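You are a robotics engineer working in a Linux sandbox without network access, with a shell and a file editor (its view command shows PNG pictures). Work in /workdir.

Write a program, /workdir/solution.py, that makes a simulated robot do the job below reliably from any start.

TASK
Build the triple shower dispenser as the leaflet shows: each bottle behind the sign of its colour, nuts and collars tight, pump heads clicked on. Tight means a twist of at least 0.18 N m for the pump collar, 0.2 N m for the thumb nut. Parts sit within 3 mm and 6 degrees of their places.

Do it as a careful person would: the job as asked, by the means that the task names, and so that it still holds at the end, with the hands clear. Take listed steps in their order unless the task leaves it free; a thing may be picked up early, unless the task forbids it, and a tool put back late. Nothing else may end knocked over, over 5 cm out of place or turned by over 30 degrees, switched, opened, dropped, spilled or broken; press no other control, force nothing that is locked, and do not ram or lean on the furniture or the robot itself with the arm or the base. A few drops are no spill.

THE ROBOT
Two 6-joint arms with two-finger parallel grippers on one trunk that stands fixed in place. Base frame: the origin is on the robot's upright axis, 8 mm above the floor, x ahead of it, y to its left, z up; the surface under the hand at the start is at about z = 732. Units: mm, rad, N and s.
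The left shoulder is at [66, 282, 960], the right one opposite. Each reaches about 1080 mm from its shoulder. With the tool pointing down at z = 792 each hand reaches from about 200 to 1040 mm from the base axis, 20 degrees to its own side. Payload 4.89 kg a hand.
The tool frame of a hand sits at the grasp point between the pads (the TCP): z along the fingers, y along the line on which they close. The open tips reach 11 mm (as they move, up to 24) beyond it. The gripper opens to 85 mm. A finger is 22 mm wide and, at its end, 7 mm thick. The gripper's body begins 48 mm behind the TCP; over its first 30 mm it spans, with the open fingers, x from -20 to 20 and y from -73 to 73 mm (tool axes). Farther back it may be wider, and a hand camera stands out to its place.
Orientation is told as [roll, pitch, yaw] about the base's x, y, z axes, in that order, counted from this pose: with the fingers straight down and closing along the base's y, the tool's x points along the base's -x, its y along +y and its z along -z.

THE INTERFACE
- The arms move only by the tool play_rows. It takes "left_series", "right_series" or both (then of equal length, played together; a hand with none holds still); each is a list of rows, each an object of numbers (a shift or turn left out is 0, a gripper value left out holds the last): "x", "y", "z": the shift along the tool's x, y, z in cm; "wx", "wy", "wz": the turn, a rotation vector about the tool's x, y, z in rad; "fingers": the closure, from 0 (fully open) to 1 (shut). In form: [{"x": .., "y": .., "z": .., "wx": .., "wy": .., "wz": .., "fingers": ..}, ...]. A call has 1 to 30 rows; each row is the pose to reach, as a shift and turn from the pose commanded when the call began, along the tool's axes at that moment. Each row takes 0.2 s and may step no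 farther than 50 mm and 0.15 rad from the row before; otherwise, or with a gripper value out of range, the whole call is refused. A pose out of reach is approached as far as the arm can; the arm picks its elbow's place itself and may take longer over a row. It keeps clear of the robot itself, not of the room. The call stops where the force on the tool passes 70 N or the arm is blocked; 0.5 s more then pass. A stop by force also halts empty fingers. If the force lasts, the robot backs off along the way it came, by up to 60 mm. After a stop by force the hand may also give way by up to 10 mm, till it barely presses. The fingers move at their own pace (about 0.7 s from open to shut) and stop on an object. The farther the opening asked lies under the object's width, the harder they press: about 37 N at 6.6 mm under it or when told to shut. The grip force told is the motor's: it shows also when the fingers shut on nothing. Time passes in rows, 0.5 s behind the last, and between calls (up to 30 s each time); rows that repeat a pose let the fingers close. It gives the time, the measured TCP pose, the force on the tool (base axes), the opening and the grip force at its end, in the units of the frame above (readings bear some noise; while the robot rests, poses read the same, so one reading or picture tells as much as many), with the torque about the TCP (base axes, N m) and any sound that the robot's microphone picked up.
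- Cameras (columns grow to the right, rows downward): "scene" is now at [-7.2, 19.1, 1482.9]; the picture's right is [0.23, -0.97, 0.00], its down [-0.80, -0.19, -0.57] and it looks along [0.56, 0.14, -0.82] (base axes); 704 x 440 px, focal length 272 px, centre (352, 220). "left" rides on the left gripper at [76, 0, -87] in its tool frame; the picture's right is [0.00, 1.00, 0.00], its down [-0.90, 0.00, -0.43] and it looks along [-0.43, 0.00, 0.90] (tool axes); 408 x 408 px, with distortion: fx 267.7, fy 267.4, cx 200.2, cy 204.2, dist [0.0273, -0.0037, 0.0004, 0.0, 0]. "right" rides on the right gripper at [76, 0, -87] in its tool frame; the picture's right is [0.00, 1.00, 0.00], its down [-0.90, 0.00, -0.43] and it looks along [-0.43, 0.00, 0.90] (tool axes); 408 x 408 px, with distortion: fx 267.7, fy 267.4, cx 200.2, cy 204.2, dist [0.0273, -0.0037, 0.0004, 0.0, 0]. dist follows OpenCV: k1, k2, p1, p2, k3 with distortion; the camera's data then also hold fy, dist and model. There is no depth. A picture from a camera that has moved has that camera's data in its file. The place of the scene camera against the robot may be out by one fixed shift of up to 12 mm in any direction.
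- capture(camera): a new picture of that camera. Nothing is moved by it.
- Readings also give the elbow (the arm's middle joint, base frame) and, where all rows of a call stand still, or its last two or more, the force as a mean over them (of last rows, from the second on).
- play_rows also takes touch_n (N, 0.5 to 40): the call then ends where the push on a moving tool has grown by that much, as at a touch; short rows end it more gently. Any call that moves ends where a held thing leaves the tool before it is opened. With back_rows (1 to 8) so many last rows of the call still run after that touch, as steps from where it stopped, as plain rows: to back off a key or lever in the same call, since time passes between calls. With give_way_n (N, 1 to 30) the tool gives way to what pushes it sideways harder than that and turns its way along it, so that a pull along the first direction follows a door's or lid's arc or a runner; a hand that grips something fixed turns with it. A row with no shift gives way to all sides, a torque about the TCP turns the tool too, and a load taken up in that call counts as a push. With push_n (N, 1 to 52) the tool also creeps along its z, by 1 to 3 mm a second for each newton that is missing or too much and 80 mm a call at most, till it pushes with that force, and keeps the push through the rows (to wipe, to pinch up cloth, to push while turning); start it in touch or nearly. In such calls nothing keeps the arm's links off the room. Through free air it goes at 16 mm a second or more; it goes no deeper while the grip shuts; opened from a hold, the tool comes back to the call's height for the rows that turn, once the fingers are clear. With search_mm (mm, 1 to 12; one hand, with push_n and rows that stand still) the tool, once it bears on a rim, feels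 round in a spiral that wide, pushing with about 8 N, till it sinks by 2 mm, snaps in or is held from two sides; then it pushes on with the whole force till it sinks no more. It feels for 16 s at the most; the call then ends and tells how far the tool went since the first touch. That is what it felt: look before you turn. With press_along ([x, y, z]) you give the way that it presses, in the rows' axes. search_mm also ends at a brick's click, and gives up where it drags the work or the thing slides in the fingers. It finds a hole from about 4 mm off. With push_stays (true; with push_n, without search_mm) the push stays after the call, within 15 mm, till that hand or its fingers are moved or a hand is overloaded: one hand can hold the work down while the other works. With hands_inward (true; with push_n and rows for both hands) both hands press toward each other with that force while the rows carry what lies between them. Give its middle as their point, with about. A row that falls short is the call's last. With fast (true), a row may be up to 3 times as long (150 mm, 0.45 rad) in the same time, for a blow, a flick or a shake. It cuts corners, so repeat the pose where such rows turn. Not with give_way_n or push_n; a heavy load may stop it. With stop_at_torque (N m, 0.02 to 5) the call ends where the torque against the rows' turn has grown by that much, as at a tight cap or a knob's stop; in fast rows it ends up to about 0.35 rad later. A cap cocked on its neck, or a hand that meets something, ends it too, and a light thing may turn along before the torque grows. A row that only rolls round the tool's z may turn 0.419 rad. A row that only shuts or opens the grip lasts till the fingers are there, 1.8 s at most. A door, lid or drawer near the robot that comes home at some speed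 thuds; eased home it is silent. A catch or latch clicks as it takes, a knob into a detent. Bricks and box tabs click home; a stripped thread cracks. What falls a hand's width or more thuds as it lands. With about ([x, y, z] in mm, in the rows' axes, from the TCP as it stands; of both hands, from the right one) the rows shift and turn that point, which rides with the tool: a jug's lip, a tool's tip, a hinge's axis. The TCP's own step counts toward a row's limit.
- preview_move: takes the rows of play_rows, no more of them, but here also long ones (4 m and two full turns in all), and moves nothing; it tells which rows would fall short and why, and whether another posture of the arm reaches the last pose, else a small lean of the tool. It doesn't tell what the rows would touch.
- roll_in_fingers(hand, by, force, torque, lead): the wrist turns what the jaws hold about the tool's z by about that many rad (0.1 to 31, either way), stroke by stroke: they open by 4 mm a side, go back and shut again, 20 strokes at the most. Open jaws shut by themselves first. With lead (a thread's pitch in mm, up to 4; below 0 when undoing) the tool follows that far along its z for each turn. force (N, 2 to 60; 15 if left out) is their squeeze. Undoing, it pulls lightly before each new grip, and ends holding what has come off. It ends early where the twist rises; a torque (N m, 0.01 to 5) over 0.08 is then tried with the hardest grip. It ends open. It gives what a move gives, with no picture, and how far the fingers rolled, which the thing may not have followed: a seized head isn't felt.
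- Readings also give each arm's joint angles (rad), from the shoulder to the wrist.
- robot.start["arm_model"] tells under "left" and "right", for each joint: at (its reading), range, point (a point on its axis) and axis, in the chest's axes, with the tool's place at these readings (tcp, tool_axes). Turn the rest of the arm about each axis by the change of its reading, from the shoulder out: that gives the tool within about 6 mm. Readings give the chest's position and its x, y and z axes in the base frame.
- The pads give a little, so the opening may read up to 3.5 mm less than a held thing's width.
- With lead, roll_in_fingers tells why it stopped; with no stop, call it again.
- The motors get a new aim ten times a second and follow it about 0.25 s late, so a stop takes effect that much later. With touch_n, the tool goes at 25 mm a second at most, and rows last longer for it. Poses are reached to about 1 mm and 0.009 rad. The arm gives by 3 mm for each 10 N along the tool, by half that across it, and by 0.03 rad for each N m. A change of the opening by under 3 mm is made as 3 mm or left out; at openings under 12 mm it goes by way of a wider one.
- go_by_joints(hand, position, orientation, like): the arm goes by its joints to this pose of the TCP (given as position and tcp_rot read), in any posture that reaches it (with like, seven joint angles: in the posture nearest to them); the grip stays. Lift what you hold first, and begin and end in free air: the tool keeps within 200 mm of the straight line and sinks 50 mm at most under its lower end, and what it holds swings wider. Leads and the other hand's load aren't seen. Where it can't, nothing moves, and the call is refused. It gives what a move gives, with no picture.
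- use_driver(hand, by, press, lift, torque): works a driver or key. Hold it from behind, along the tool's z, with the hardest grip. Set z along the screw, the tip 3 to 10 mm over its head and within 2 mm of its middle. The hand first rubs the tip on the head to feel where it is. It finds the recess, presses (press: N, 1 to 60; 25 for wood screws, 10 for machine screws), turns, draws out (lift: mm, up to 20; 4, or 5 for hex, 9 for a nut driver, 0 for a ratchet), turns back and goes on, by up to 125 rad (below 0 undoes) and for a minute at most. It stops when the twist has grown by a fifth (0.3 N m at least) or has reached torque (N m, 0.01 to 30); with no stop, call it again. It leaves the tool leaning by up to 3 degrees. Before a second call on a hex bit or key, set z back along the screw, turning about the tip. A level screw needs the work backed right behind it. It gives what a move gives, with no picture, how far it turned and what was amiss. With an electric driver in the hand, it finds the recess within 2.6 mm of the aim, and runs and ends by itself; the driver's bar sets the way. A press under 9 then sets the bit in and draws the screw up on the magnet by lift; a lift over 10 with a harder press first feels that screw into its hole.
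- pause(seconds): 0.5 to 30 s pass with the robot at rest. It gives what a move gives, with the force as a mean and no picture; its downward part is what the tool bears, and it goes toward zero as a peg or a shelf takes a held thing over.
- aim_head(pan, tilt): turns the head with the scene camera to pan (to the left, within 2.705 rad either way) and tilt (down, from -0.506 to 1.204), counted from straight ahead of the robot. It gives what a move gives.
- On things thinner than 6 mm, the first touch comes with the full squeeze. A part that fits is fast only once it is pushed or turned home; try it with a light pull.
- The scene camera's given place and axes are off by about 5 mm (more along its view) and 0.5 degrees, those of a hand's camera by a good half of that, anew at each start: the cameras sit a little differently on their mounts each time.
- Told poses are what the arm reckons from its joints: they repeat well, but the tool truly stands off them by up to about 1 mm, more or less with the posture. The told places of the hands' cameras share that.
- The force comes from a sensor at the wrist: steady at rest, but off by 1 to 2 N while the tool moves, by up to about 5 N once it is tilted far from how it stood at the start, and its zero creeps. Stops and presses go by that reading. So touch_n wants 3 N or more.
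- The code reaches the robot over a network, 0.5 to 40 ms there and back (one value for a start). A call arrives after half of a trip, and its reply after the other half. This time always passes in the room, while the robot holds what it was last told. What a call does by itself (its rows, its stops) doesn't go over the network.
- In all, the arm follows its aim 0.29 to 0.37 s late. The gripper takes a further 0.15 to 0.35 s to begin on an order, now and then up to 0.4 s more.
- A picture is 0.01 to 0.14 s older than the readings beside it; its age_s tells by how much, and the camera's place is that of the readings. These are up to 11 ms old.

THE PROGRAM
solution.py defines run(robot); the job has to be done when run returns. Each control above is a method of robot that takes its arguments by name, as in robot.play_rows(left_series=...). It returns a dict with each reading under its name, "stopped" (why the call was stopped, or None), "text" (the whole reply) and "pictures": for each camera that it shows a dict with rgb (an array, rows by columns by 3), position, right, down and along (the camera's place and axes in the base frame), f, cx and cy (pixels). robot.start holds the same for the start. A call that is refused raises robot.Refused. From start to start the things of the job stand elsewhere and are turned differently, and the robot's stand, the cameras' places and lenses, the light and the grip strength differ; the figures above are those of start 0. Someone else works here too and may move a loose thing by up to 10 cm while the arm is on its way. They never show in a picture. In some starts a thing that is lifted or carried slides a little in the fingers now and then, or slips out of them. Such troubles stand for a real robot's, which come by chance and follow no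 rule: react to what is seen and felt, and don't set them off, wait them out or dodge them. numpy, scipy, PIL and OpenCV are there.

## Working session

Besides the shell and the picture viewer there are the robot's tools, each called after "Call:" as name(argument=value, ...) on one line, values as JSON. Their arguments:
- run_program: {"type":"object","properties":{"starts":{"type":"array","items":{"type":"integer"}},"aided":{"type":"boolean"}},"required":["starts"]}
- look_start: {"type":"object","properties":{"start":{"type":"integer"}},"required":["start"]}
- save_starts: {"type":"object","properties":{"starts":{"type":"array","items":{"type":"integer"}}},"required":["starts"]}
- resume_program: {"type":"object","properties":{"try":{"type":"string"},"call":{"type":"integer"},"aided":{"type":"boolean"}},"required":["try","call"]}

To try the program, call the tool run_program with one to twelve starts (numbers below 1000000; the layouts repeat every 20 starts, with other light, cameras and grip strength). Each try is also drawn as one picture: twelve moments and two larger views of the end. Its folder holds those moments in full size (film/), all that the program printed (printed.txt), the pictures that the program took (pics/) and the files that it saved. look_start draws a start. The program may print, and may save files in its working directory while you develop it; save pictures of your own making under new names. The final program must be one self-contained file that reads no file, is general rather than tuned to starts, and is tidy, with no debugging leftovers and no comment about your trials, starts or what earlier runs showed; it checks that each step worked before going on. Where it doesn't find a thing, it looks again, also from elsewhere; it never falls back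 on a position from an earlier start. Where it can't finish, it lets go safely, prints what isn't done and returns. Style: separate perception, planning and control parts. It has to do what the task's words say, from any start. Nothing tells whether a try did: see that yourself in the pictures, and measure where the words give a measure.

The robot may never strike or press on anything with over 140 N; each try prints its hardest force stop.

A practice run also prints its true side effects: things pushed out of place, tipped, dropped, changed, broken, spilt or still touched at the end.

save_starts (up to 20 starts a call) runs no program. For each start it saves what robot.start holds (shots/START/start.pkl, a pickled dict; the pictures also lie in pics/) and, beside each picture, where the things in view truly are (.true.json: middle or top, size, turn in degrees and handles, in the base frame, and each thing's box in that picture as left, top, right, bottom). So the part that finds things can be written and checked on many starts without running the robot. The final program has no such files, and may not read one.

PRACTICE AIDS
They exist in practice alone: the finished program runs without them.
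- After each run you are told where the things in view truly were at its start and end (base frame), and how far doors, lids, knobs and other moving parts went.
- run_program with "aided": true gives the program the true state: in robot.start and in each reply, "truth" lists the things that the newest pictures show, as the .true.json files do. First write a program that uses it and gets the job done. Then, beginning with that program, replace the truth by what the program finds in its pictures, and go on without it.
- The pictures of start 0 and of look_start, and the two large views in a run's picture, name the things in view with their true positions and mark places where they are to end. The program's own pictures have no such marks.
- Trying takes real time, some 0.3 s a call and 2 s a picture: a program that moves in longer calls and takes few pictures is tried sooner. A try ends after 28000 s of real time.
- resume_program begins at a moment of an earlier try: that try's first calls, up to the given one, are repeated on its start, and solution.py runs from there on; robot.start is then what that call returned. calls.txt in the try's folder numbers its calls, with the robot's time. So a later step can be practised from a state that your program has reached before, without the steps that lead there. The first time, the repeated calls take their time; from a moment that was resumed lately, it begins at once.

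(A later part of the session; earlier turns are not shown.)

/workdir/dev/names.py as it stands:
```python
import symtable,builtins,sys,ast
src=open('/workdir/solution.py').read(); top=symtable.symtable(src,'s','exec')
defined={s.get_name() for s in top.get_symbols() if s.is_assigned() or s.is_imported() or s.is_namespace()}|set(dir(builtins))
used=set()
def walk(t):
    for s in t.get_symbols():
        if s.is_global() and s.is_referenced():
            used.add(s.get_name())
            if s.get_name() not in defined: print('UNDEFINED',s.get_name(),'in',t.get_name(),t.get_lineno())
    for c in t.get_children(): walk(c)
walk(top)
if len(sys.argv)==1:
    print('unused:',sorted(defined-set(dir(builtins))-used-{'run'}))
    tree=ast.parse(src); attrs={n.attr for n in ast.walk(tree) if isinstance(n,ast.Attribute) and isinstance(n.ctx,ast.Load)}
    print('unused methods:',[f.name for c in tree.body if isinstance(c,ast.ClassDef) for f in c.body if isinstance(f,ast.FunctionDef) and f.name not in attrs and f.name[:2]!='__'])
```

```bash
cd /workdir && wc -l src/*.py && cat dev/build.sh && cat dev/hook.py
```

```text
  183 src/10_geometry.py
  188 src/20_models.py
  209 src/30_vision.py
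  168 src/40_search.py
  186 src/45_find.py
   99 src/50_reach.py
  371 src/60_plan.py
  121 src/70_arm.py
  425 src/80_job.py
 1950 total
#!/bin/bash
# usage: dev/build.sh [extra dev files]  -> solution.py
cd /workdir; cat src/*.py "$@" > solution.py; python3 dev/names.py "$@"; rm -rf __pycache__


# ---------------- dev hooks
import pickle,time,traceback,sys
np.set_printoptions(suppress=True,precision=1,linewidth=200)
class D: log=[]; tr=open('trace.txt','w'); b=None; calls=0; t0=time.time(); truth={}; stack=[]; t=0; focus=None
_print=print
def T(*a): _print(*a,file=D.tr,flush=True)
def print(x): T('  >',x); x.startswith(('The','Stop')) and _print(x[:70])
def dd(a,b):
    m,s=difference(a,b); return '%s %s'%(m,np.degrees(s))
def snap(): return [(t.kind,t.frame.copy(),t.scale,t.colour) for t in ([D.focus] if D.focus else [])+[t for t in (D.b.scene.things if D.b and D.b.scene else []) if t is not D.focus]]
def wrap_(cls,name,before=None,after=None):
    if not hasattr(cls,name): return
    f=getattr(cls,name)
    def g(*a,**k):
        c=before(*a,**k) if before else None
        if cls is Builder: D.stack.append(name)
        try: r=f(*a,**k)
        except Exception as e:
            if not getattr(e,'told',0): e.told=1; T('  !! %s in %s [view %d call %d]'%(str(e)[:200],name,len(D.log),D.calls))
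            raise
        finally:
            if cls is Builder: D.stack.pop()
        if after: after(c,r,*a,**k)
        return r
    setattr(cls,name,g)
def _read(c,r,s,reply):
    D.calls+=1; D.t=reply['t']; s.reply=reply; s.heard=str(reply.get('heard',''))
    if s.heard or (s.stopped and "row's line" not in s.stopped): T('    ~ t%.1f'%D.t,s.stopped[:120],'| heard',s.heard,'open',s.opening,s.told[:3,3],s.force)
wrap_(Arm,'read',after=_read)
def _look(c,v,s):
    D.calls+=1; d=dict(v.__dict__); d['rgb']=cv2.imencode('.jpg',v.rgb.astype(np.uint8),[1,96,cv2.IMWRITE_JPEG_SAMPLING_FACTOR,0x111111])[1]; d['clear']=d['picture']=None
    d['calibration']=s.side; d['tag']=([x for x in D.stack if x not in('travel',)] or ['?'])[-1]; d['truth']=D.truth; d['call']=D.calls; D.log.append((d,snap()))
wrap_(Arm,'look',after=_look)
wrap_(Arm,'roll',lambda s,*a,**k:s.tool,lambda c,r,s,*a,**k:T('    roll',a[0],s.reply.get('fingers rolled'),s.reply.get('strokes'),dd(c,s.tool)))
wrap_(Arm,'push_down',lambda s,*a,**k:s.tool,lambda c,r,s,*a,**k:T('    push',a,k,dd(c,s.tool),s.force))
def _do(s,step,*a): D.b=s; T('==',step,'view',len(D.log),'call',D.calls,'t %.0f real %.0f'%(D.t,time.time()-D.t0))
wrap_(Builder,'do',_do)
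for n in 'explore find sight insert screw press travel recover set_down withdraw pull_stand locate_stand lift inspect'.split(): wrap_(Builder,n)
def _pick(s,part,m):
    D.focus=part; T('  pick',m.arm.side,'at',part.position-[0,0,s.scene.level],'up %.0f'%np.degrees(np.arccos(part.frame[2,2].clip(-1,1))),'cost',m.grasp.cost,'tilt %.0f'%np.degrees(np.arccos(-m.grasp.frame[2,2].clip(-1,1))),'lift',m.lift,'' if m.final else 'RELAY')
wrap_(Builder,'plan',after=lambda c,r,s,part,step:_pick(s,part,r))
wrap_(Builder,'grip',after=lambda c,r,s,arm,part,g:T('    held %.1f/%.1f t%.1f'%(arm.opening,g.width,D.t)))
def _sight(s,part,*a): return part.frame,len(D.log)
def _sighted(c,r,s,part,*a): T('    sight',dd(c[0],part.frame),'like',*['%.2f'%x for x in D.like[-2:]])
wrap_(Builder,'sight',_sight,_sighted)
_lk=likeness; D.like=[]
def likeness(*a): r=_lk(*a); D.like=D.like[-3:]+[r]; return r
_ft=fit
def fit(t,*a,**k): D.f0=t.frame; D.q=_ft(t,*a,**k); D.f1=t.frame; D.ft=t; return D.q
_se=search
def search(w,*a,**k):
    r=_se(w,*a,**k)
    if D.b and D.b.scene: T('    search',w,[('%.2f'%q,t.position-[0,0,D.b.scene.level],int(np.degrees(np.arccos(t.frame[2,2].clip(-1,1))))) for q,t in r[:1]])
    return r
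_st=settle
def settle(t,*a):
    r=_st(t,*a)
    if D.stack[-1:]==['inspect']: T('== inspect',t,'%.2f'%r[0],dd(t.frame,r[1].frame))
    return r
def tru(t,R=np.eye(3)):
    c=[u for u in D.truth if t.kind in u['name']]
    if not c: return ''
    u=min(c,key=lambda u:length(u['centre']-t.pivot)); return 'true %s'%(np.r_[(u['centre']-t.pivot)[:2],u['foot_top_z'][0]-t.heights[0]]@R)
def _hold(c,r,s,arm,*a):
    R=arm.tool[:3,:3]; m=inverse(arm.tool)@D.f1@inverse(c); T('    hold %.2f'%D.q,m[:3,3],np.degrees(difference(np.eye(4),m)[1]),'' if arm.hold is c else 'SLID',tru(arm.load.at(arm.tool@c),R))
wrap_(Builder,'check_hold',lambda s,arm,*a:arm.hold,_hold)
wrap_(Builder,'track_stand',lambda s,*a:s.scene.stand.frame,lambda c,r,s,*a:T('    stand %.2f'%D.q,dd(c,s.scene.stand.frame)))
wrap_(Builder,'lower',after=lambda c,r,s,arm,goal,*a:T('    lower',r,dd(goal,arm.load.frame),arm.force))
_ver=Builder.verify
def verify(s,arm,step,part):
    try: return _ver(s,arm,step,part)
    finally: T('    verify %.2f'%D.like[-1],dd(step.goal_near(s.scene,part.frame),part.frame))
Builder.verify=verify; wrap_(Builder,'verify')
def judge(robot):
    b=D.b; st=b.scene.stand; arm=min(b.arms,key=lambda a:length(a.reach.base-st.position)); TT=[]
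    for yaw in (-0.9,0.6):
        b.go(arm,plan_view(b.scene,arm.reach,st.to_base([0,0,90]),330,yaw,0.6)); D.focus=None; arm.look()
        for t in robot.capture(camera=arm.side).get('truth',[]):
            if not any(u['name']==t['name'] and length(np.subtract(u['centre'],t['centre']))<5 for u in TT): TT.append(t)
    b.park(arm); pickle.dump(TT,open('truth.pkl','wb'))
_run=run
def run(robot):
    cap=robot.capture
    class R:
        def __getattr__(s,n): return getattr(robot,n)
        def capture(s,**k): r=cap(**k); D.truth=r.get('truth',[]); return r
    try:
        _run(R())
        if 'truth' in robot.start: judge(robot)
    except Exception: T(traceback.format_exc()); _print(traceback.format_exc()[-600:])
    T('END t %.0f real %.0f calls %d'%(D.t,time.time()-D.t0,D.calls))
    pickle.dump((D.log,{a.side:vars(a.calibration) for a in D.b.arms} if D.b else None),open('log.pkl','wb'))
```

```bash
cd /workdir && sed -n 1,480p src/80_job.py
```

```text
# =============================================================================
# CONTROL: the job
# =============================================================================
SEEN, SURE = 0.55, 0.72
ATTEMPTS = 12
# The pushes (N) that are tried on a gripped pump head, each with whether it is twisted meanwhile.
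PUSHES = ((12, False), (20, False), (28, False), (24, True), (28, True), (32, True), (38, False), (46, False))


class Builder:
    def __init__(self, robot):
        self.refused = robot.Refused
        self.arms = [Arm(robot, side) for side in SIDES]
        self.scene, self.source, self.clicked = None, None, set()
        self.surveys, self.looks = itertools.count(), itertools.count()

    # ---- moving

    def partner(self, arm):
        return self.arms[arm is self.arms[0]]

    def travel(self, arm, tool):
        if self.scene:
            path = plan_path(self.scene, arm.reach, arm.aim, tool, arm.opening, arm.load)
        else:
            top = raised(arm.aim, np.clip(tool[2, 3] - arm.aim[2, 3], 0, 2 * arm.reach.room(arm.aim)))
            path = arm.reach.sweep(arm.aim, top) + arm.reach.sweep(top, tool)
        if path is None:
            raise Trouble(f"there is no free way for the {arm.side} arm")
        if not arm.play(path):
            raise Trouble(f"the {arm.side} arm was stopped: {arm.stopped}")
        arm.rest()
        if length(difference(arm.tool, tool)[0]) > 3:
            arm.line(tool)
        if length(difference(arm.tool, tool)[0]) > 5:
            raise Trouble(f"the {arm.side} arm fell short")

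    def park(self, arm):
        if length(difference(arm.aim, parking_pose(arm.side))[0]) > 10:
            self.travel(arm, parking_pose(arm.side))

    def go(self, arm, tool):
        self.park(self.partner(arm))
        self.travel(arm, tool)

    # ---- looking

    def look_from(self, arm, tools):
        views = []
        for tool in tools:
            self.go(arm, tool)
            views.append(arm.look())
        return views

    def look_at(self, arm, thing, yaws, tilt=0.45, farther=0.0):
        target = np.r_[thing.pivot[:2], max(thing.pivot[2], thing.heights[1] - 30)]
        distance = 170 + 0.8 * thing.shape.radius + farther
        tools = [plan_view(self.scene, arm.reach, target, distance, yaw, tilt) for yaw in yaws]
        return self.look_from(arm, [tool for tool in tools if tool is not None])

    def look_around(self, thing):
        """Views of a thing from three sides, which change from one call to the next."""
        arm = min(self.arms, key=lambda arm: length(thing.pivot - arm.reach.base))
        yaws = bearing(thing.pivot - arm.reach.base) + np.array([-1.5, 1.5, 0]) + 0.4 * np.sin(2 * next(self.looks))
        return self.look_at(arm, thing, yaws, farther=50) or sum(self.survey(), [])

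    def survey(self):
        attempt = next(self.surveys)
        return [self.look_from(arm, survey_poses(arm.side, attempt)) for arm in self.arms]

    def explore(self):
        """Finds the stand, calibrates the cameras on it, and finds the rest of the kit."""
        for arm in self.arms:
            arm.line(raised(arm.aim, max(1130 - arm.aim[2, 3], 0)), 40.0)
            arm.fingers(FULL_OPENING)
        for _ in range(3):
            left, right = self.survey()
            views, pads = left + right, [Pads(left), Pads(right)]
            for pair in pads:
                pair.rough_mount()
            for view in views:
                view.mask_gripper()
            stand = find_stand(views, pads)
            if stand:
                break
        else:
            raise Trouble("the stand was not found")
        close = [self.look_from(arm, calibration_poses(arm.reach, stand)) for arm in self.arms[::-1]]
        calibrate(stand, views + close[0] + close[1], [Pads(left + close[1]), Pads(right + close[0])],
                  (5, 4, 3, 3, 2, 2, 1.5, 1.5))
        self.scene = Scene(find_kit(stand, find_leaflet(stand, views + close[0] + close[1]), views))

    def track_stand(self, views, guesses=()):
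        """Measures the stand anew, with all that is fitted to it."""
        def tried(frame, freedom, reaches):
            scene.move_stand(frame)
            return fit(scene.stand, views, freedom, scene.things, reaches, riders=scene.fitted.values()), scene.stand.frame

        scene, before = self.scene, self.scene.stand.frame
        places = [tried(before, NEARBY, reaches) for reaches in (FINE, WIDE[2:])]
        score, frame = ranked(places + [tried(guess, ON_TABLE, MEDIUM) for guess in guesses])[0]
        scene.move_stand(frame if score > SEEN - 0.1 else before)
        if score <= SEEN - 0.1:
            raise Trouble("the stand is not where it was")

    def locate_stand(self):
        """Measures a stand that may have been shifted; it is searched for if it is far off."""
        try:
            self.track_stand(self.look_around(self.scene.stand))
        except Trouble:
            chart = Chart(sum(self.survey(), []), self.scene.level, *TABLE_AREA, 4.0)
            self.track_stand(chart.views, [frame @ turn(2, angle) for _, frame in chart.candidates(self.scene.stand, 3)
                                           for angle in ACROSS])

    def charts(self, part, last_seen):
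        """Charts on which to search for a part, the likeliest first, each with whether to try tumbled attitudes."""
        def chart_around(thing):
            place = thing.at(raised(thing.frame, scene.level - thing.heights[0]))
            return Chart(self.look_around(place), scene.level, place.pivot[:2] - 180, place.pivot[:2] + 180, 2.0)

        scene, fixture = self.scene, SEATS.get(part.kind, [None])[0]
        if last_seen:
            yield from itertools.product([chart_around(part)], (False, True))
        for thing in scene.all(fixture):
            yield chart_around(thing), False
        chart = Chart(sum(self.survey(), []), scene.level, *TABLE_AREA, 3.0)
        if fixture:
            scene.things = [thing for thing in scene.things if thing.kind != fixture]
            scene.things += [thing for _, thing in search(Thing(fixture, np.eye(4), part.scale), chart, scene.things)]
        yield from itertools.product([chart], (False, True))

    def find(self, step, doubtful):
        """The part for a step. It is searched for if its place is unknown or in doubt."""
        scene = self.scene
        parts = sorted(scene.loose(step.kind, step.colour), key=lambda part: part is not doubtful)
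        if parts and parts[0] is not doubtful and parts[0].frame[2, 2] > 0.99:
            return parts[0]
        part = parts[0] if parts else Thing(step.kind, step.goals(scene)[0], scene.stand.scale, step.colour)
        scene.things, found = scene.besides(part), []
        for chart, tumbled in self.charts(part, bool(parts)):
            results = search(part, chart, scene.things, 2, [part.frame, *step.likely_frames(scene)], tumbled)
            found = ranked(found + [(score - 0.04 * tumbled - 0.03 * scene.tries_near(thing), thing)
                                    for score, thing in results if score > SEEN and (
                                        chart.cell < 3 or all(thing.gap(other) > 0 for _, other in found))])
            if found and found[0][0] > SURE:
                break
        if not found:
            raise Trouble(f"the {part} was not found")
        scene.things.append(found[0][1])
        return found[0][1]

    # ---- picking

    def plan(self, part, step):
        if part.kind == "sign" and part.frame[0, 1] < -0.5:
            part.frame = part.frame @ turn(2, PI)
        if part.kind == "bar" and part.frame[2, 2] < 0:
            part.frame = part.place(z=BAR_TOP) @ turn(0, PI)
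        if SYMMETRY[part.kind] == ANY_TURN:
            part.frame = part.frame @ turn(2, bearing(part.frame[2]))
        move = plan_route(self.scene, self.arms, part, step)
        if move is None:
            raise Trouble(f"no grasp takes the {part} to its place")
        return move

    def sight(self, part, move):
        """Measures a part from the side and from over its grasp, where the hand then stands."""
        arm, expected = move.arm, part.at(part.frame)
        grasp = part.frame @ move.grasp.frame
        yaw, roll = lean_and_yaw(grasp)[1], arm.reach.posture(grasp)[1]
        views = self.look_at(arm, part, [yaw - np.copysign(PI / 2, roll)])
        hovers = [grasp @ shift(z=-back) for back in np.arange(HOVER, 160, 15)]
        wide = [tool for tool in hovers if self.scene.arm_clearance(arm.reach, tool, FULL_OPENING) > 6]
        arm.fingers(FULL_OPENING if wide else move.grasp.opening)
        views += self.look_from(arm, (wide or hovers)[:1])
        others = self.scene.besides(part)
        fit(expected, views, ON_TABLE, others)
        seen = settle(expected, views, others, self.scene.level)[1]
        if likeness(seen, views[-1:], others) < SEEN - 0.1 or likeness(seen, views, others) < SEEN:
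            raise Trouble(f"the {part} is not where it was")
        move, spin = difference(part.frame, seen.frame)
        part.frame = seen.frame
        if length(move) > 5 or length(spin) > 0.2:
            raise Trouble(f"the {part} lies otherwise than it seemed")

    def grip(self, arm, part, grasp):
        tool = part.frame @ grasp.frame
        arm.fingers(grasp.opening)
        arm.line(tool @ shift(z=-32))
        if not arm.line(tool, 4.0, touch_n=5):
            raise Trouble(f"the fingers met something on the way to the {part}")
        if part.heights[1] < self.scene.level + 7 and arm.feel(-8 * UP, 3):
            arm.line(raised(arm.aim, 1.5))
        miss = inverse(arm.tool) @ tool
        arm.fingers(0)
        if not max(grasp.width - 4, 0.4) < arm.opening < grasp.width + 3:
            raise Trouble(f"the fingers did not close on the {part}")
        arm.load, arm.width, arm.clicked = part, arm.opening, False
        arm.hold = shift(miss[0, 3], 0, miss[2, 3]) @ turn(1, miss[0, 2]) @ inverse(grasp.frame)

    def lift(self, arm, height):
        part, start, self.source = arm.load, arm.aim, (arm.load.frame, height)
        if not arm.line(raised(start, height), 5.0, touch_n=min(8 + 2 * len(self.scene.tried_grips), 14)):
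            arm.load = None
            arm.line(start)
            raise Trouble(f"the {part} does not come free")

    def check_hold(self, arm, view, caution=1.0):
        frame = find_slide(arm.load, view, caution)
        if frame is not None:
            arm.load.frame, arm.hold = frame, inverse(arm.tool) @ frame

    # ---- placing

    def carry(self, arm, frame):
        self.go(arm, frame @ inverse(arm.hold))

    def lower(self, arm, goal, entry):
        """Takes the load down to where it touches."""
        arm.line(raised(goal, entry + 4) @ inverse(arm.hold))
        arm.feel(-UP * (entry + 8))

    def withdraw(self, arm):
        """Lets go, and backs off far enough to open the fingers wide."""
        arm.fingers(max(arm.opening, arm.width + PLAY))
        tools = [arm.aim @ shift(z=-back) for back in np.arange(HOVER, 160, 15)]
        tools = [tool for tool in tools if self.scene.arm_clearance(arm.reach, tool, FULL_OPENING) > 6] + tools
        arm.line(tools[0])
        arm.fingers(FULL_OPENING)

    def set_down(self, arm, goal, entry):
        part = arm.load
        self.carry(arm, raised(goal, entry + 15))
        self.check_hold(arm, arm.look())
        self.lower(arm, goal, entry)
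        self.withdraw(arm)
        part.frame = goal

    def insert(self, arm, step, goal):
        """Brings the load over its place, measures both once more, and lowers it. It feels for the way in if need be."""
        part = arm.load
        entry = step.entry * part.scale
        deep_enough = step.landing * part.scale + 2.2 if step.landing else min(0.55 * entry, 8)
        self.check_hold(arm, arm.look())
        self.carry(arm, raised(goal, entry + 15))
        for caution in (1.0, 0.5, 0.0):
            view = arm.look()
            self.check_hold(arm, view, caution)
            self.track_stand([view])
            goal = step.goal_near(self.scene, goal)
            self.lower(arm, goal, entry)
            if part.position[2] - goal[2, 3] >= deep_enough:
                arm.push_down(8, search_mm=3)
            if part.position[2] - goal[2, 3] < deep_enough:
                return
            arm.line(raised(arm.aim, goal[2, 3] + entry + 15 - part.position[2]))
        raise Trouble(f"the {part} does not go in")

    def screw(self, arm, step, part):
        """Turns a nut or a collar down till it is tight."""
        torque, lead = THREADS[step.kind]
        seat = step.goal_near(self.scene, part.frame)
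        seated = (seat @ inverse(arm.hold))[2, 3]
        for _ in range(8):
            stop = arm.roll(31, lead * part.scale, torque=torque)
            if "torque asked for" in stop:
                part.frame = seat
                return
            arm.line(tool_pose((*seat[:2, 3], max(arm.aim[2, 3], seated + 1)), lean_and_yaw(arm.aim)[1]))
        raise Trouble(f"the {part} does not get tight")

    def press(self, arm, step, head):
        """Sets a pump head straight and pushes it on till it clicks. One that sticks is twisted to and fro under the push."""
        seat = step.goals(self.scene)[0]
        self.check_hold(arm, arm.look())
        arm.line(raised(seat, head.position[2] - seat[2, 3]) @ inverse(arm.hold))
        arm.load, head.frame = None, seat
        for force, twisting in PUSHES:
            if step not in self.clicked:
                arm.push_down(force, plan_twist(self.scene, arm, head) if twisting else None)
                self.note_click(arm, step)
        if step not in self.clicked:
            self.press_on_top(arm, step, head)

    def press_on_top(self, arm, step, head):
        """The shut fingers press harder than a grip can."""
        self.withdraw(arm)
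        home = plan_press(self.scene, arm, head)
        self.go(arm, raised(home, HOVER))
        arm.fingers(0)
        arm.line(raised(home, step.entry + 3))
        arm.feel(-UP * (step.entry + 4))
        for force in (12, 25, 40, 52):
            if step not in self.clicked and arm.tool[2, 3] > home[2, 3] - 4:
                arm.push_down(force)
                self.note_click(arm, step)
        arm.line(raised(arm.aim, 10))
        if step not in self.clicked:
            raise Trouble("the head did not click")

    def note_click(self, arm, step):
        if arm.clicked:
            self.clicked.add(step)

    def verify(self, arm, step, part):
        """Looks at a fitted part from two sides to see that it sits at its place."""
        yaw, roll = lean_and_yaw(arm.aim)[1], arm.reach.posture(arm.aim)[1]
        views = [arm.look()] + self.look_at(arm, part, [yaw - np.copysign(PI / 2, roll)], 0.6)
        self.track_stand(views)
        others = self.scene.besides(part)
        part.frame = step.goal_near(self.scene, part.frame)
        fit(part, views, (4, 4, 0, 0, 0, 0.1), others)
        score, seen = settle(part, views, others, self.scene.level)
        part.frame = seen.frame
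        if score < SEEN or not step.holds(self.scene, part):
            raise Trouble(f"the {part} does not sit right")

    # ---- the steps

    def pull_stand(self):
        """Slides the empty stand a little nearer if one of its posts is out of reach."""
        stand, move = self.scene.stand, plan_pull(self.scene, self.arms)
        if move:
            arm, tool = move.arm, stand.frame @ move.grasp.frame
            self.scene.tried_grips.append(tool)
            self.go(arm, tool @ shift(z=-HOVER))
            self.grip(arm, stand, move.grasp)
            arm.load = None
            arm.line(move.goal @ move.grasp.frame, 2.0, touch_n=25)
            self.withdraw(arm)
            stand.frame = move.goal
            self.locate_stand()
        return True

    def fit_part(self, step, part):
        """Takes a part to its place, or one move nearer; tells whether it is fitted."""
        at_place = step.holds(self.scene, part, fastened=False) or step in self.clicked
        if at_place and not step.landing:
            return True
        move = self.plan(part, step)
        self.scene.tried_grips.append(part.frame @ move.grasp.frame)
        self.sight(part, move)
        self.grip(move.arm, part, move.grasp)
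        if not (at_place and move.final):
            self.lift(move.arm, move.lift)
            if not move.final:
                self.set_down(move.arm, move.goal, move.descent)
                return False
            self.insert(move.arm, step, move.goal)
            if step.kind == "head" and move.grasp.frame[2, 2] > -0.8:
                self.withdraw(move.arm)
                return False
        if step.kind in THREADS:
            self.screw(move.arm, step, part)
        elif step.kind == "head":
            self.press(move.arm, step, part)
        self.withdraw(move.arm)
        self.verify(move.arm, step, part)
        return True

    def recover(self):
        """Puts back what is held, and takes the hands out of the work."""
        for arm in self.arms:
            if arm.load:
                self.set_down(arm, *self.source)
            elif arm.opening < FULL_OPENING - 2:
                arm.width = max(arm.opening, arm.width)
                self.withdraw(arm)

    def persist(self, name, attempt):
        """Repeats an attempt till it is done. After trouble the hands are freed and the stand is measured anew."""
        troubled, self.scene.tried_grips = False, []
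        for _ in range(ATTEMPTS):
            try:
                if troubled:
                    self.recover()
                    self.locate_stand()
                    troubled = False
                if attempt():
                    return
            except (Trouble, self.refused) as trouble:
                troubled = True
                print(f"{name}: {trouble}")
        raise Trouble(f"the {name} could not be put in place")

    def do(self, step, part=None):
        def attempt():
            nonlocal part
            part = self.find(step, part)
            return self.fit_part(step, part)

        self.persist(step, attempt)
        self.scene.fitted[step] = part

    def inspect(self):
        """Looks once more at the parts that nothing locks in, and puts back any that has been knocked out."""
        scene = self.scene
        loose = [step for step in scene.fitted if step.kind in ("tray", "sign")]
        arm = min(self.arms, key=lambda arm: length(scene.stand.position - arm.reach.base))
        views = self.look_at(arm, scene.fitted[loose[0]], bearing(scene.stand.frame[:3, 1]) + np.array([-0.5, 0.5]), 0.6)
        self.track_stand(views)
        for step in loose:
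            part = scene.fitted[step]
            if settle(part, views, scene.besides(part), scene.level)[0] < SEEN - 0.15:
                self.do(step, scene.fitted.pop(step))


def run(robot):
    builder, steps = Builder(robot), leaflet_steps()
    try:
        builder.explore()
        builder.persist("stand", builder.pull_stand)
        while steps:
            builder.do(steps[0])
            steps.pop(0)
        builder.inspect()
        print("The dispenser is built.")
    except (Trouble, robot.Refused) as trouble:
        print(f"Stopped, as {trouble}. Not done: {', '.join(map(str, steps)) or 'the last check'}.")
    try:
        builder.recover()
        for arm in builder.arms:
            builder.park(arm)
    except (Trouble, robot.Refused) as trouble:
        print(f"The hands are not parked, as {trouble}.")
```

```bash
cd /workdir && cat src/60_plan.py
```

```text
class Scene:
    """The table and all that is known to be on it."""

    def __init__(self, things):
        self.things, self.fitted, self.tried_grips = things, {}, []
        self.stand, self.leaflet = self.all("stand")[0], self.all("leaflet")[0]
        self.level = self.stand.position[2]
        self.area = ConvexHull([thing.position[:2] for thing in things]).equations

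    def all(self, kind):
        return [thing for thing in self.things if thing.kind == kind]

    def loose(self, kind, colour):
        return [thing for thing in self.all(kind) if thing.colour == colour and thing not in self.fitted.values()]

    def besides(self, thing):
        return [other for other in self.things if other is not thing]

    def tries_near(self, thing):
        return sum(thing.distance_to(grip[None, :3, 3], 30.0) < 25 for grip in self.tried_grips)

    def move_stand(self, frame):
        (move, spin), about = difference(self.stand.frame, frame), self.stand.position
        for thing in (self.stand, *self.fitted.values()):
            thing.frame = nudged(thing.frame, move, spin, about)

    def clearance(self, body, ignore=(), cap=20.0):
        gaps = [body.gap(thing, cap + 10) - 10 if thing.kind == "leaflet" else body.gap(thing, cap)
                for thing in self.things if thing not in ignore]
        return min(gaps + [cap, body.heights[0] - self.level + 1])

    def arm_clearance(self, reach, tool, opening, ignore=(), cap=20.0):
        """The clearance of a hand and its arm; below zero where the pose is out of reach."""
        if reach.room(tool) < 3:
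            return -100.0
        limbs = reach.limbs(tool)
        lowest = limbs[:, 2].min() - self.level
        near = self.things if lowest < 280 else [self.leaflet]
        to_wall = self.leaflet.position[0] + 190 - limbs[:, 0].max()
        free = min(lowest, to_wall, *(thing.distance_to(limbs, cap + LIMB_RADIUS) for thing in near))
        return min(free - LIMB_RADIUS, self.clearance(hand(tool, opening), ignore, cap))

    def lift_height(self, part, frame):
        """How far a part has to rise from a frame to come clear of what it rests in."""
        below = [thing for thing in self.besides(part) if part.at(frame).gap(thing) < 1.5]
        heights = (h for h in range(10, 130, 10) if all(part.at(raised(frame, h)).gap(thing) > 3 for thing in below))
        return max(next(heights, 130) + 10, 30)


def parking_pose(side):
    sign = 1 if side == "left" else -1
    return tool_pose((380, 700 * sign, 1140), 0.8 * sign)


def survey_poses(side, attempt):
    """High poses from which a hand sees its half of the table; they differ from one attempt to the next."""
    outer, inner = (500, 200) if side == "left" else (-400, -100)
    yaw = (0, 0.7, -0.7)[attempt % 3]
    return [camera_pose(np.array([x, y - 120 * yaw, 1220]), 0, yaw, 0.26)
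            for x, y in ((380, outer), (680, outer), (680, inner), (380, inner))]


def calibration_poses(reach, stand):
    """Poses over the stand that differ in the wrist's roll."""
    out = unit((stand.position - reach.base) * (1, 1, 0))
    poses = [tool_pose(stand.position, bearing(out), np.cross(-UP, out) * lean) @ shift(z=-250) for lean in np.arange(0, 1, 0.05)]
    tool = next((tool for tool in poses if reach.room(tool) > 15), poses[-1])
    return [tool @ turn(2, reach.posture(tool)[1] - roll) for roll in np.linspace(-2.5, 2.5, 5)]


def plan_path(scene, reach, start, end, opening, load=None):
    """A free way between two tool poses. An empty hand goes high; a load is carried slowly and no higher than need be."""
    def clearance(tool):
        free = scene.arm_clearance(reach, tool, opening, [load])
        return min(free, scene.clearance(load.at(tool @ inverse(start) @ load.frame), [load])) if load else free

    def over(tool, height, pull):
        toward = (reach.base + (480, -0.2 * reach.base[1], 0) - tool[:3, 3]) * (1, 1, 0)
        return nudged(tool, unit(toward) * min(pull, length(toward)) + UP * (height - tool[2, 3]))

    def climbing_late(level_leg):
        heights = [start[2, 3] + max(scene.level + 40 - load.heights[0], 0)]
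        for tool in level_leg:
            heights.append(next((height for height in np.arange(heights[-1], tool[2, 3], 10)
                                 if clearance(over(tool, height, 0)) >= 20), tool[2, 3]))
        heights = np.array(heights[1:])
        return [over(tool, max(heights[i:] - 20 * np.arange(-1, len(heights) - i - 1).clip(0)), 0)
                for i, tool in enumerate(level_leg)]

    lowest = max(start[2, 3], end[2, 3])
    cruise = scene.level + (start[2, 3] - load.heights[0] + 40 if load else 25 + min(160, length(end[:2, 3] - start[:2, 3])))
    needed = [18, np.clip(clearance(start) - 1, -20, 8), np.clip(clearance(end) - 1, 0, 8)]
    options = itertools.product((0, 50, 120, 300), lowest + np.arange(0, 360, 20))
    for pull, height in sorted(options, key=lambda option: option[0] + abs(option[1] - cruise)):
        corners = [start, over(start, height, pull), over(end, height, pull), end]
        if min(map(reach.room, corners[1:])) >= 3 and all(
                clearance(tool) >= least for i, least in zip((1, 0, 2), needed) for tool in reach.sweep(*corners[i:i + 2], 20.0)):
            if load and not pull:
                corners[1:3] = climbing_late(corners[1:2] + reach.sweep(*corners[1:3], 20.0))[:-1] + corners[2:3]
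            return [tool for a, b in zip(corners, corners[1:]) if not np.allclose(a, b, atol=1e-3)
                    for tool in reach.sweep(a, b, 30.0 if load else 40.0)]
    return None


def plan_view(scene, reach, target, distance, yaw, tilt=0.4):
    """A free tool pose whose camera looks at the target, as near as may be to the wished direction."""
    options = itertools.product(np.arange(-8, 8) * PI / 8, (-0.3, 0, 0.25, 0.5, 0.75), (0, 40, 90, 160))
    for swing, lean, back in sorted(options, key=lambda o: abs(o[0]) + 2 * abs(o[1]) + o[2] / 70):
        tool = camera_pose(target, distance + back, yaw + swing, tilt + lean)
        if reach.room(tool) > 20 and tool[2, 2] < -0.6 and scene.arm_clearance(reach, tool, FULL_OPENING, cap=30) >= 30:
            return tool
    return None


ROUND = np.arange(ANY_TURN) * 2 * PI / ANY_TURN
ACROSS, ALONG, ON_END = np.array([0, PI]), np.array([0.5 * PI, 1.5 * PI]), None
STEEP, ANY_TILT = np.arange(-45, 46, 15), np.arange(-105, 106, 15)
SLANTED = np.array([-60, -45, -30, 30, 45, 60])
BESIDE_SPOUT, NEAR_SPOUT = np.r_[ALONG - 0.45, ALONG + 0.45], np.r_[ACROSS - 0.55, ACROSS + 0.55]
# Where a part may be pinched: point, turns about its axis, tilts (degrees), width, reach of the tips beyond the point, cost.
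PINCHES = {
    "tray": [((x, y, 15), ACROSS, STEEP, 2.8, 6, abs(x) / 40) for x in (0, -45, 45) for y in (-14.5, 14.5)]
    + [((x, 0, 11), ACROSS, STEEP, 31.8, 6, 3) for x in (-45, 0, 45)]
    + [((x, 0, 10), turns, (0, 180), width, 2, 3) for x in (-45, 0, 45) for turns, width in ((ACROSS, 31), (ON_END, 20))],
    "sign": [((0, 0, 22), ACROSS, STEEP, 4, 7, 0), ((0, 0, 14), ALONG, (-90, 90), 49.8, 0.5, 3),
             ((0, 0, 4), ALONG, (-45, 45), 49.8, -10.3, 3), ((0, 0, 9), ALONG, (-60, 60), 49.8, -5.8, 3),
             ((0, 0, 6), ACROSS, STEEP + 180, 4, 7, 4), ((19, 0, 14), (0,), STEEP + 90, 4, 7, 4),
             ((-19, 0, 14), (0,), STEEP - 90, 4, 7, 4), ((0, 0, 14), ALONG, range(0, 360, 15), 49.8, 0.5, 5)]
    + [((x, 0, 14), ON_END, range(0, 360, 15), 28, 0.5, 4) for x in (0, -18, 18)],
    "bottle": [((0, 0, 106), ROUND, ANY_TILT, 24.6, 13, 0)] + [((0, 0, z), ROUND[::6], ANY_TILT, 49.4, 12, 2) for z in (70, 50)],
    "stand": [((x, ROW_Y, 92), ROUND, SLANTED, 14.5, 9, 0) for x in (-POST_X, POST_X)],
    "bar": [((x, 0, 2.5), ACROSS, STEEP, 43.4, 6, abs(x) / 15) for x in (0, -33, 33)]
    + [((x, y, 2.5), ON_END, (0, 180), 5, 6, 4) for x in (-33, 33) for y in (-14, 14)],
    "nut": [((0, 0, 10.5), ROUND, ANY_TILT, 26, 6.5, 0), ((0, 0, 13), ROUND, SLANTED, 26, 5, 1),
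            ((0, 0, 3), ROUND, SLANTED + 180, 26, 5, 1)],
    "collar": [((0, 0, 10), ROUND, ANY_TILT, 31.8, 6.5, 0), ((0, 0, 16), ROUND, SLANTED, 31.8, 9, 1),
               ((0, 0, 1), ROUND, SLANTED + 180, 31.8, 9, 1)],
    "insert": [((0, 0, 111), ROUND, (-15, 0, 15), 15.3, 5.5, 0), ((0, 0, 129), ROUND, ANY_TILT, 7.9, 6, 2),
               ((0, 0, 101.7), ROUND, ANY_TILT, 24.1, 5.5, 4), ((0, 0, 87), ROUND, (-90, 90), 14, 5.5, 3)],
    "head": [((0, 0, 19.5), ALONG, ANY_TILT, 23.6, 9, 0), ((0, 0, 19.5), BESIDE_SPOUT, ANY_TILT, 23.6, 9, 1),
             ((0, 0, 19.5), ALONG, (180,), 23.6, 2.5, 2), ((0, 0, 25), NEAR_SPOUT, SLANTED, 23.6, 4.9, 3),
             ((0, 0, 19.5), NEAR_SPOUT, np.r_[SLANTED, SLANTED + 180, -90, 90], 23.6, 2.1, 3),
             ((0, 0, 5), ROUND, np.r_[SLANTED, 0] + 180, 18.4, 6, 3)],
}
PLAY, HOVER, MARGIN = 11.0, 45.0, 1.2


class Grasp:
    """A pose of the tool in a part's frame."""

    def __init__(self, part, frame, width, cost):
        self.part, self.frame, self.width, self.cost = part, frame, width, cost
        self.opening = width + PLAY

    def sound(self):
        """Whether the shut hand meets the part with the faces of its pads alone."""
        return self.part.kind == "tray" or hand(self.frame, self.width + 2).gap(self.part) > 0


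@functools.cache
def grasps(kind, scale):
    part, found = Thing(kind, np.eye(4), scale), []
    for point, turns, tilts, width, bite, cost in PINCHES[kind]:
        attitudes = [turn(0, angle) for angle in ALONG] if turns is ON_END else [turn(2, angle) for angle in turns]
        for attitude, tilt, shorter in itertools.product(attitudes, np.radians(tilts), (0, 1.2, 2.5, 5)[:2 + (bite > 2) + (bite > 5)]):
            frame = (pose(np.array(point) * scale) @ attitude @ turn(1, tilt) @ TOOL_DOWN
                     @ shift(z=bite - shorter - tip_depth(width * scale)))
            found.append(Grasp(part, frame, width * scale, cost + 0.5 * shorter))
    return found


class Move(NamedTuple):
    """A way to take a part to a goal, with the straight lift at its start and the straight descent at its end."""
    arm: object
    grasp: Grasp
    goal: np.ndarray
    lift: float
    descent: float
    final: bool = True


def plan_move(scene, arms, part, frame, goals, descent, margin, goal_costs=0.0, coaxial=False):
    """The easiest move that takes a part from a frame to one of the goals, if there is any."""
    def free(arm, grasp, tool):
        return grasp.sound and all(scene.arm_clearance(arm.reach, tool @ shift(z=-back), grasp.opening, [part]) > margin
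                                   for back in (0, 15, HOVER))

    def cost(arm, tools, widths, rise):
        tips = tools[..., 2, 3] + tools[..., 2, 2] * tip_depth(widths) - 11 * abs(tools[..., 2, 0]) - (
            widths / 2 + 7) * abs(tools[..., 2, 1])
        costs = [arm.reach.cost(poses) for poses in (tools, raised(tools, rise), tools @ shift(z=-HOVER))]
        tried = sum(ramp(length(tools[..., :3, 3] - grip[:3, 3]), 40, 10) * ramp((tools * grip)[..., :3, :3].sum((-1, -2)), 2.3, 3)
                    for grip in scene.tried_grips)
        return np.where(tips > scene.level + 0.5, np.max(costs, axis=0) + tried, np.inf)

    lift, goals = scene.lift_height(part, frame), np.array(goals)
    options = [grasp for grasp in grasps(part.kind, part.scale) if not coaxial or grasp.frame[2, 2] < -0.999]
    tools, widths = frame @ np.array([grasp.frame for grasp in options]), np.array([grasp.width for grasp in options])
    starts = [(grasp.cost + first, arm, grasp) for arm in arms for grasp, first in zip(options, cost(arm, tools, widths, lift))]
    best, least = None, np.inf
    for first, arm, grasp in sorted(starts, key=lambda start: start[0]):
        if first >= least:
            break
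        totals = first + goal_costs + cost(arm, goals @ grasp.frame, grasp.width, descent + 15)
        order = np.argsort(totals)[:(totals < least).sum()]
        if len(order) and free(arm, grasp, frame @ grasp.frame):
            index = next((index for index in order if free(arm, grasp, goals[index] @ grasp.frame)), None)
            if index is not None:
                best, least = Move(arm, grasp, goals[index], lift, descent), totals[index]
    return best


class Step:
    """A step of the leaflet: a part and its place in the stand.

    The part comes straight down from the entry height and may be stopped at the landing height, both counted from
    its place. Where it has a host, it is centred on that earlier part.
    """

    def __init__(self, kind, place, entry, landing=0.0, colour=None, host=None):
        self.kind, self.place, self.entry, self.landing = kind, place, entry, landing
        self.colour, self.host = colour, host

    def __str__(self):
        side = ("left ", "middle ", "right ")[1 + int(np.sign(self.place[0]))]
        return (f"{self.colour} " if self.colour else "" if self.kind in ("tray", "bar") else side) + self.kind

    def goals(self, scene):
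        frame = scene.stand.place(*self.place)
        if self.host:
            host = scene.fitted[self.host]
            frame[:2, 3] = host.to_base(host.shape.corners.max(0) * UP)[:2]
        return alike(self.kind, frame)

    def goal_near(self, scene, frame):
        return min(self.goals(scene), key=lambda goal: length(difference(goal, frame)[1]))

    def likely_frames(self, scene):
        """Where a part that was let go over its place may have stayed."""
        return [raised(self.goals(scene)[0], height) for height in {0, 0.8 * self.landing}]

    def holds(self, scene, part, fastened=True):
        """Whether the part is at its place. Before it is fastened it may be as high as its landing, and turned any way."""
        move, spin = difference(self.goal_near(scene, part.frame), part.frame)
        rise = 0.0 if fastened else self.landing
        tilted = part.frame[2, 2] < np.cos(np.radians(10 if rise else 6))
        turned = not rise and SYMMETRY[part.kind] != ANY_TURN and length(spin) > np.radians(6)
        return length(move - UP * np.clip(move[2], 0, rise)) < 3 and not tilted and not turned


def leaflet_steps():
    columns = list(zip((-PITCH, 0, PITCH), COLOUR_ORDER))
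    tray = Step("tray", (0, TRAY_Y, PLATE), 9)
    signs = [Step("sign", (x, SIGN_Y, PLATE), 9, colour=colour) for x, colour in columns]
    bottles = [Step("bottle", (x, ROW_Y, PLATE), 24, colour=colour) for x, colour in columns]
    bar = Step("bar", (0, ROW_Y, POST_SHOULDER), 25)
    nuts = [Step("nut", (x, ROW_Y, POST_SHOULDER + BAR_TOP), 16, 9.8) for x in (-POST_X, POST_X)]
    inserts = [Step("insert", (*step.place[:2], PLATE + BOTTLE_TOP - FLANGE), 101, host=step) for step in bottles]
    collars = [Step("collar", (*step.place[:2], 116.2), 45, 8.3, host=step) for step in bottles]
    heads = [Step("head", (*step.place[:2], 149.8), 13, 8.3, host=step) for step in collars]
    return [tray, *signs, *bottles, bar, *nuts, *inserts, *collars, *heads]


# The torque (N m) to which a part is tightened, and its thread's lead.
THREADS = {"nut": (0.3, 1.2), "collar": (0.27, 3.0)}


def plan_fitting(scene, arms, part, frame, step, margin=MARGIN):
    """The easiest move that takes a part from a frame straight to its place in the stand."""
    keep_face = np.array([0, 4]) if step.kind == "sign" else 0.0
    return plan_move(scene, arms, part, frame, step.goals(scene), step.entry * part.scale, margin, keep_face, step.kind in THREADS)


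def plan_twist(scene, arm, head):
    """Tool poses that turn a gripped head to and fro on its stem, as far as there is room."""
    def turned(angle):
        return nudged(arm.aim, spin=angle * UP, about=head.position)

    def widest(angles):
        return next((angle for angle in angles if scene.arm_clearance(arm.reach, turned(angle), arm.opening, [head]) > 0), 0)

    limits = [widest(way * np.array([0.5, 0.35, 0.2, 0.1])) for way in (-1, 1)]
    return [turned(angle) for angle in np.interp(np.sin(np.arange(1, 28).clip(0, 24) * PI / 12), (-1, 0, 1), np.insert(limits, 1, 0))]


def plan_press(scene, arm, head):
    """The easiest tool pose that has the lowest edge of the shut finger tips on the middle of a head's top."""
    top = head.to_base(head.shape.corners.max(0) * UP)
    lean = np.cross(-UP, unit((top - arm.reach.base) * (1, 1, 0)))
    tools = [tool_pose(top, yaw, lean * tilt) for yaw in (lean_and_yaw(arm.aim)[1], *ROUND) for tilt in np.arange(0, 0.6, 0.1)]
    tools = [tool @ shift(*(9, 5) * np.clip(15 * tool[2, :2], -1, 1), -tip_depth(0)) for tool in tools]
    return min(tools, key=lambda tool: arm.reach.cost(raised(tool, HOVER)) + 0.15 * length(difference(arm.aim, tool)[1])
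               + 10 * (scene.leaflet.gap(hand(tool, FULL_OPENING)) < 15))


def plan_pull(scene, arms):
    """Where a post stands too far off for a nut to be screwed on: the least slide of the stand that brings it in reach."""
    def room(frame):
        tools = [tool_pose(stand.at(frame).to_base((x, ROW_Y, POST_TOP)) + (HOVER + 12) * UP) for x in (-POST_X, POST_X)]
        return min(max(arm.reach.room(tool) for arm in arms) for tool in tools)

    stand = scene.stand
    if room(stand.frame) > 12:
        return None
    slides = itertools.product(range(0, 41, 5), ROUND[::2], np.radians(np.arange(-20, 21, 4)))
    frames = [nudged(stand.frame, (way * np.cos(heading), way * np.sin(heading), 0), angle * UP)
              for way, heading, angle in sorted(slides, key=lambda slide: slide[0] + 100 * abs(slide[2]))]
    for wanted in (28, 18, 10):
        for frame in frames:
            if room(frame) > wanted and all(stand.at(frame).gap(thing) > min(stand.gap(thing) - 1, 8) for thing in scene.besides(stand)):
                move = plan_move(scene, arms, stand, stand.frame, [frame], 0, MARGIN)
                if move:
                    return move
    return None


def free_spots(scene, part, count):
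    """Places on the bare table, among the kit and handy for both arms, with room round them for a part."""
    def room(spot):
        column = np.array([(*spot, scene.level + height) for height in (4, 60, 110)])
        return min(thing.distance_to(column, wanted) for thing in scene.besides(part))

    wanted = part.shape.radius * part.scale + 55
    spots = np.array(list(itertools.product(range(330, 900, 30), range(-420, 450, 30))), float)
    spots = spots[(spots @ scene.area[:, :2].T + scene.area[:, 2]).max(1) < 0]
    spots = spots[np.argsort([length(spot - (520, 0)) - 12 * room(spot) for spot in spots])]
    chosen = []
    while len(spots) and len(chosen) < count:
        chosen.append(spots[0])
        spots = spots[length(spots - spots[0]) > 120]
    return chosen


def plan_route(scene, arms, part, step):
    """The first of the fewest moves that take a part to its place; between them it is put on the table and taken anew.

    Where no such moves lead on, it is let go on a free spot, tipped toward upright if may be, to come to rest by itself.
    """
    def onward(frame, stops, margin=MARGIN):
        if not stops:
            return plan_fitting(scene, arms, part, frame, step, margin)
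        move = plan_move(scene, arms, part, frame, [goal for stop in stops for goal in alike(part.kind, stop)], 10, margin)
        return move and move._replace(final=False)

    def put_down(downs, height=0.0):
        frames = [shift(*spot) @ turn(2, yaw) @ part.resting(down, scene.level + height).frame
                  for spot in spots for down in downs for yaw in ROUND[::3]]
        return [frame for frame in frames if all(part.at(frame).gap(thing) > 8 for thing in scene.besides(part))]

    move, stops = onward(part.frame, []), []
    if move:
        return move
    spots = free_spots(scene, part, 3)
    frames = put_down([down for down, height in RESTS[part.kind] if height == 0])
    while not move:
        leads_on = [onward(frame, stops) is not None for frame in frames]
        stops, frames = ([frame for frame, good in zip(frames, leads_on) if good == wanted] for wanted in (True, False))
        stops = [stop for stop in stops if all(abs(stop - frame)[:3, :3].max() > 0.2 for frame in alike(part.kind, part.frame))
                 or length(stop[:3, 3] - part.position) > 20]
        if not stops:
            break
        move = onward(part.frame, stops)
    down = -part.frame[2, :3]
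    tipped = [turn(np.argmax(part.shape.half[:2]), angle)[:3, :3] @ down for angle in (-1.0, 1.0)]
    tipped = [other for other in tipped if other[2] < down[2] - 0.3]
    for margin, stops in itertools.product((MARGIN, -2.0), (put_down(tipped, 10), put_down([down]))):
        move = move or onward(part.frame, stops, margin)
    return move
```

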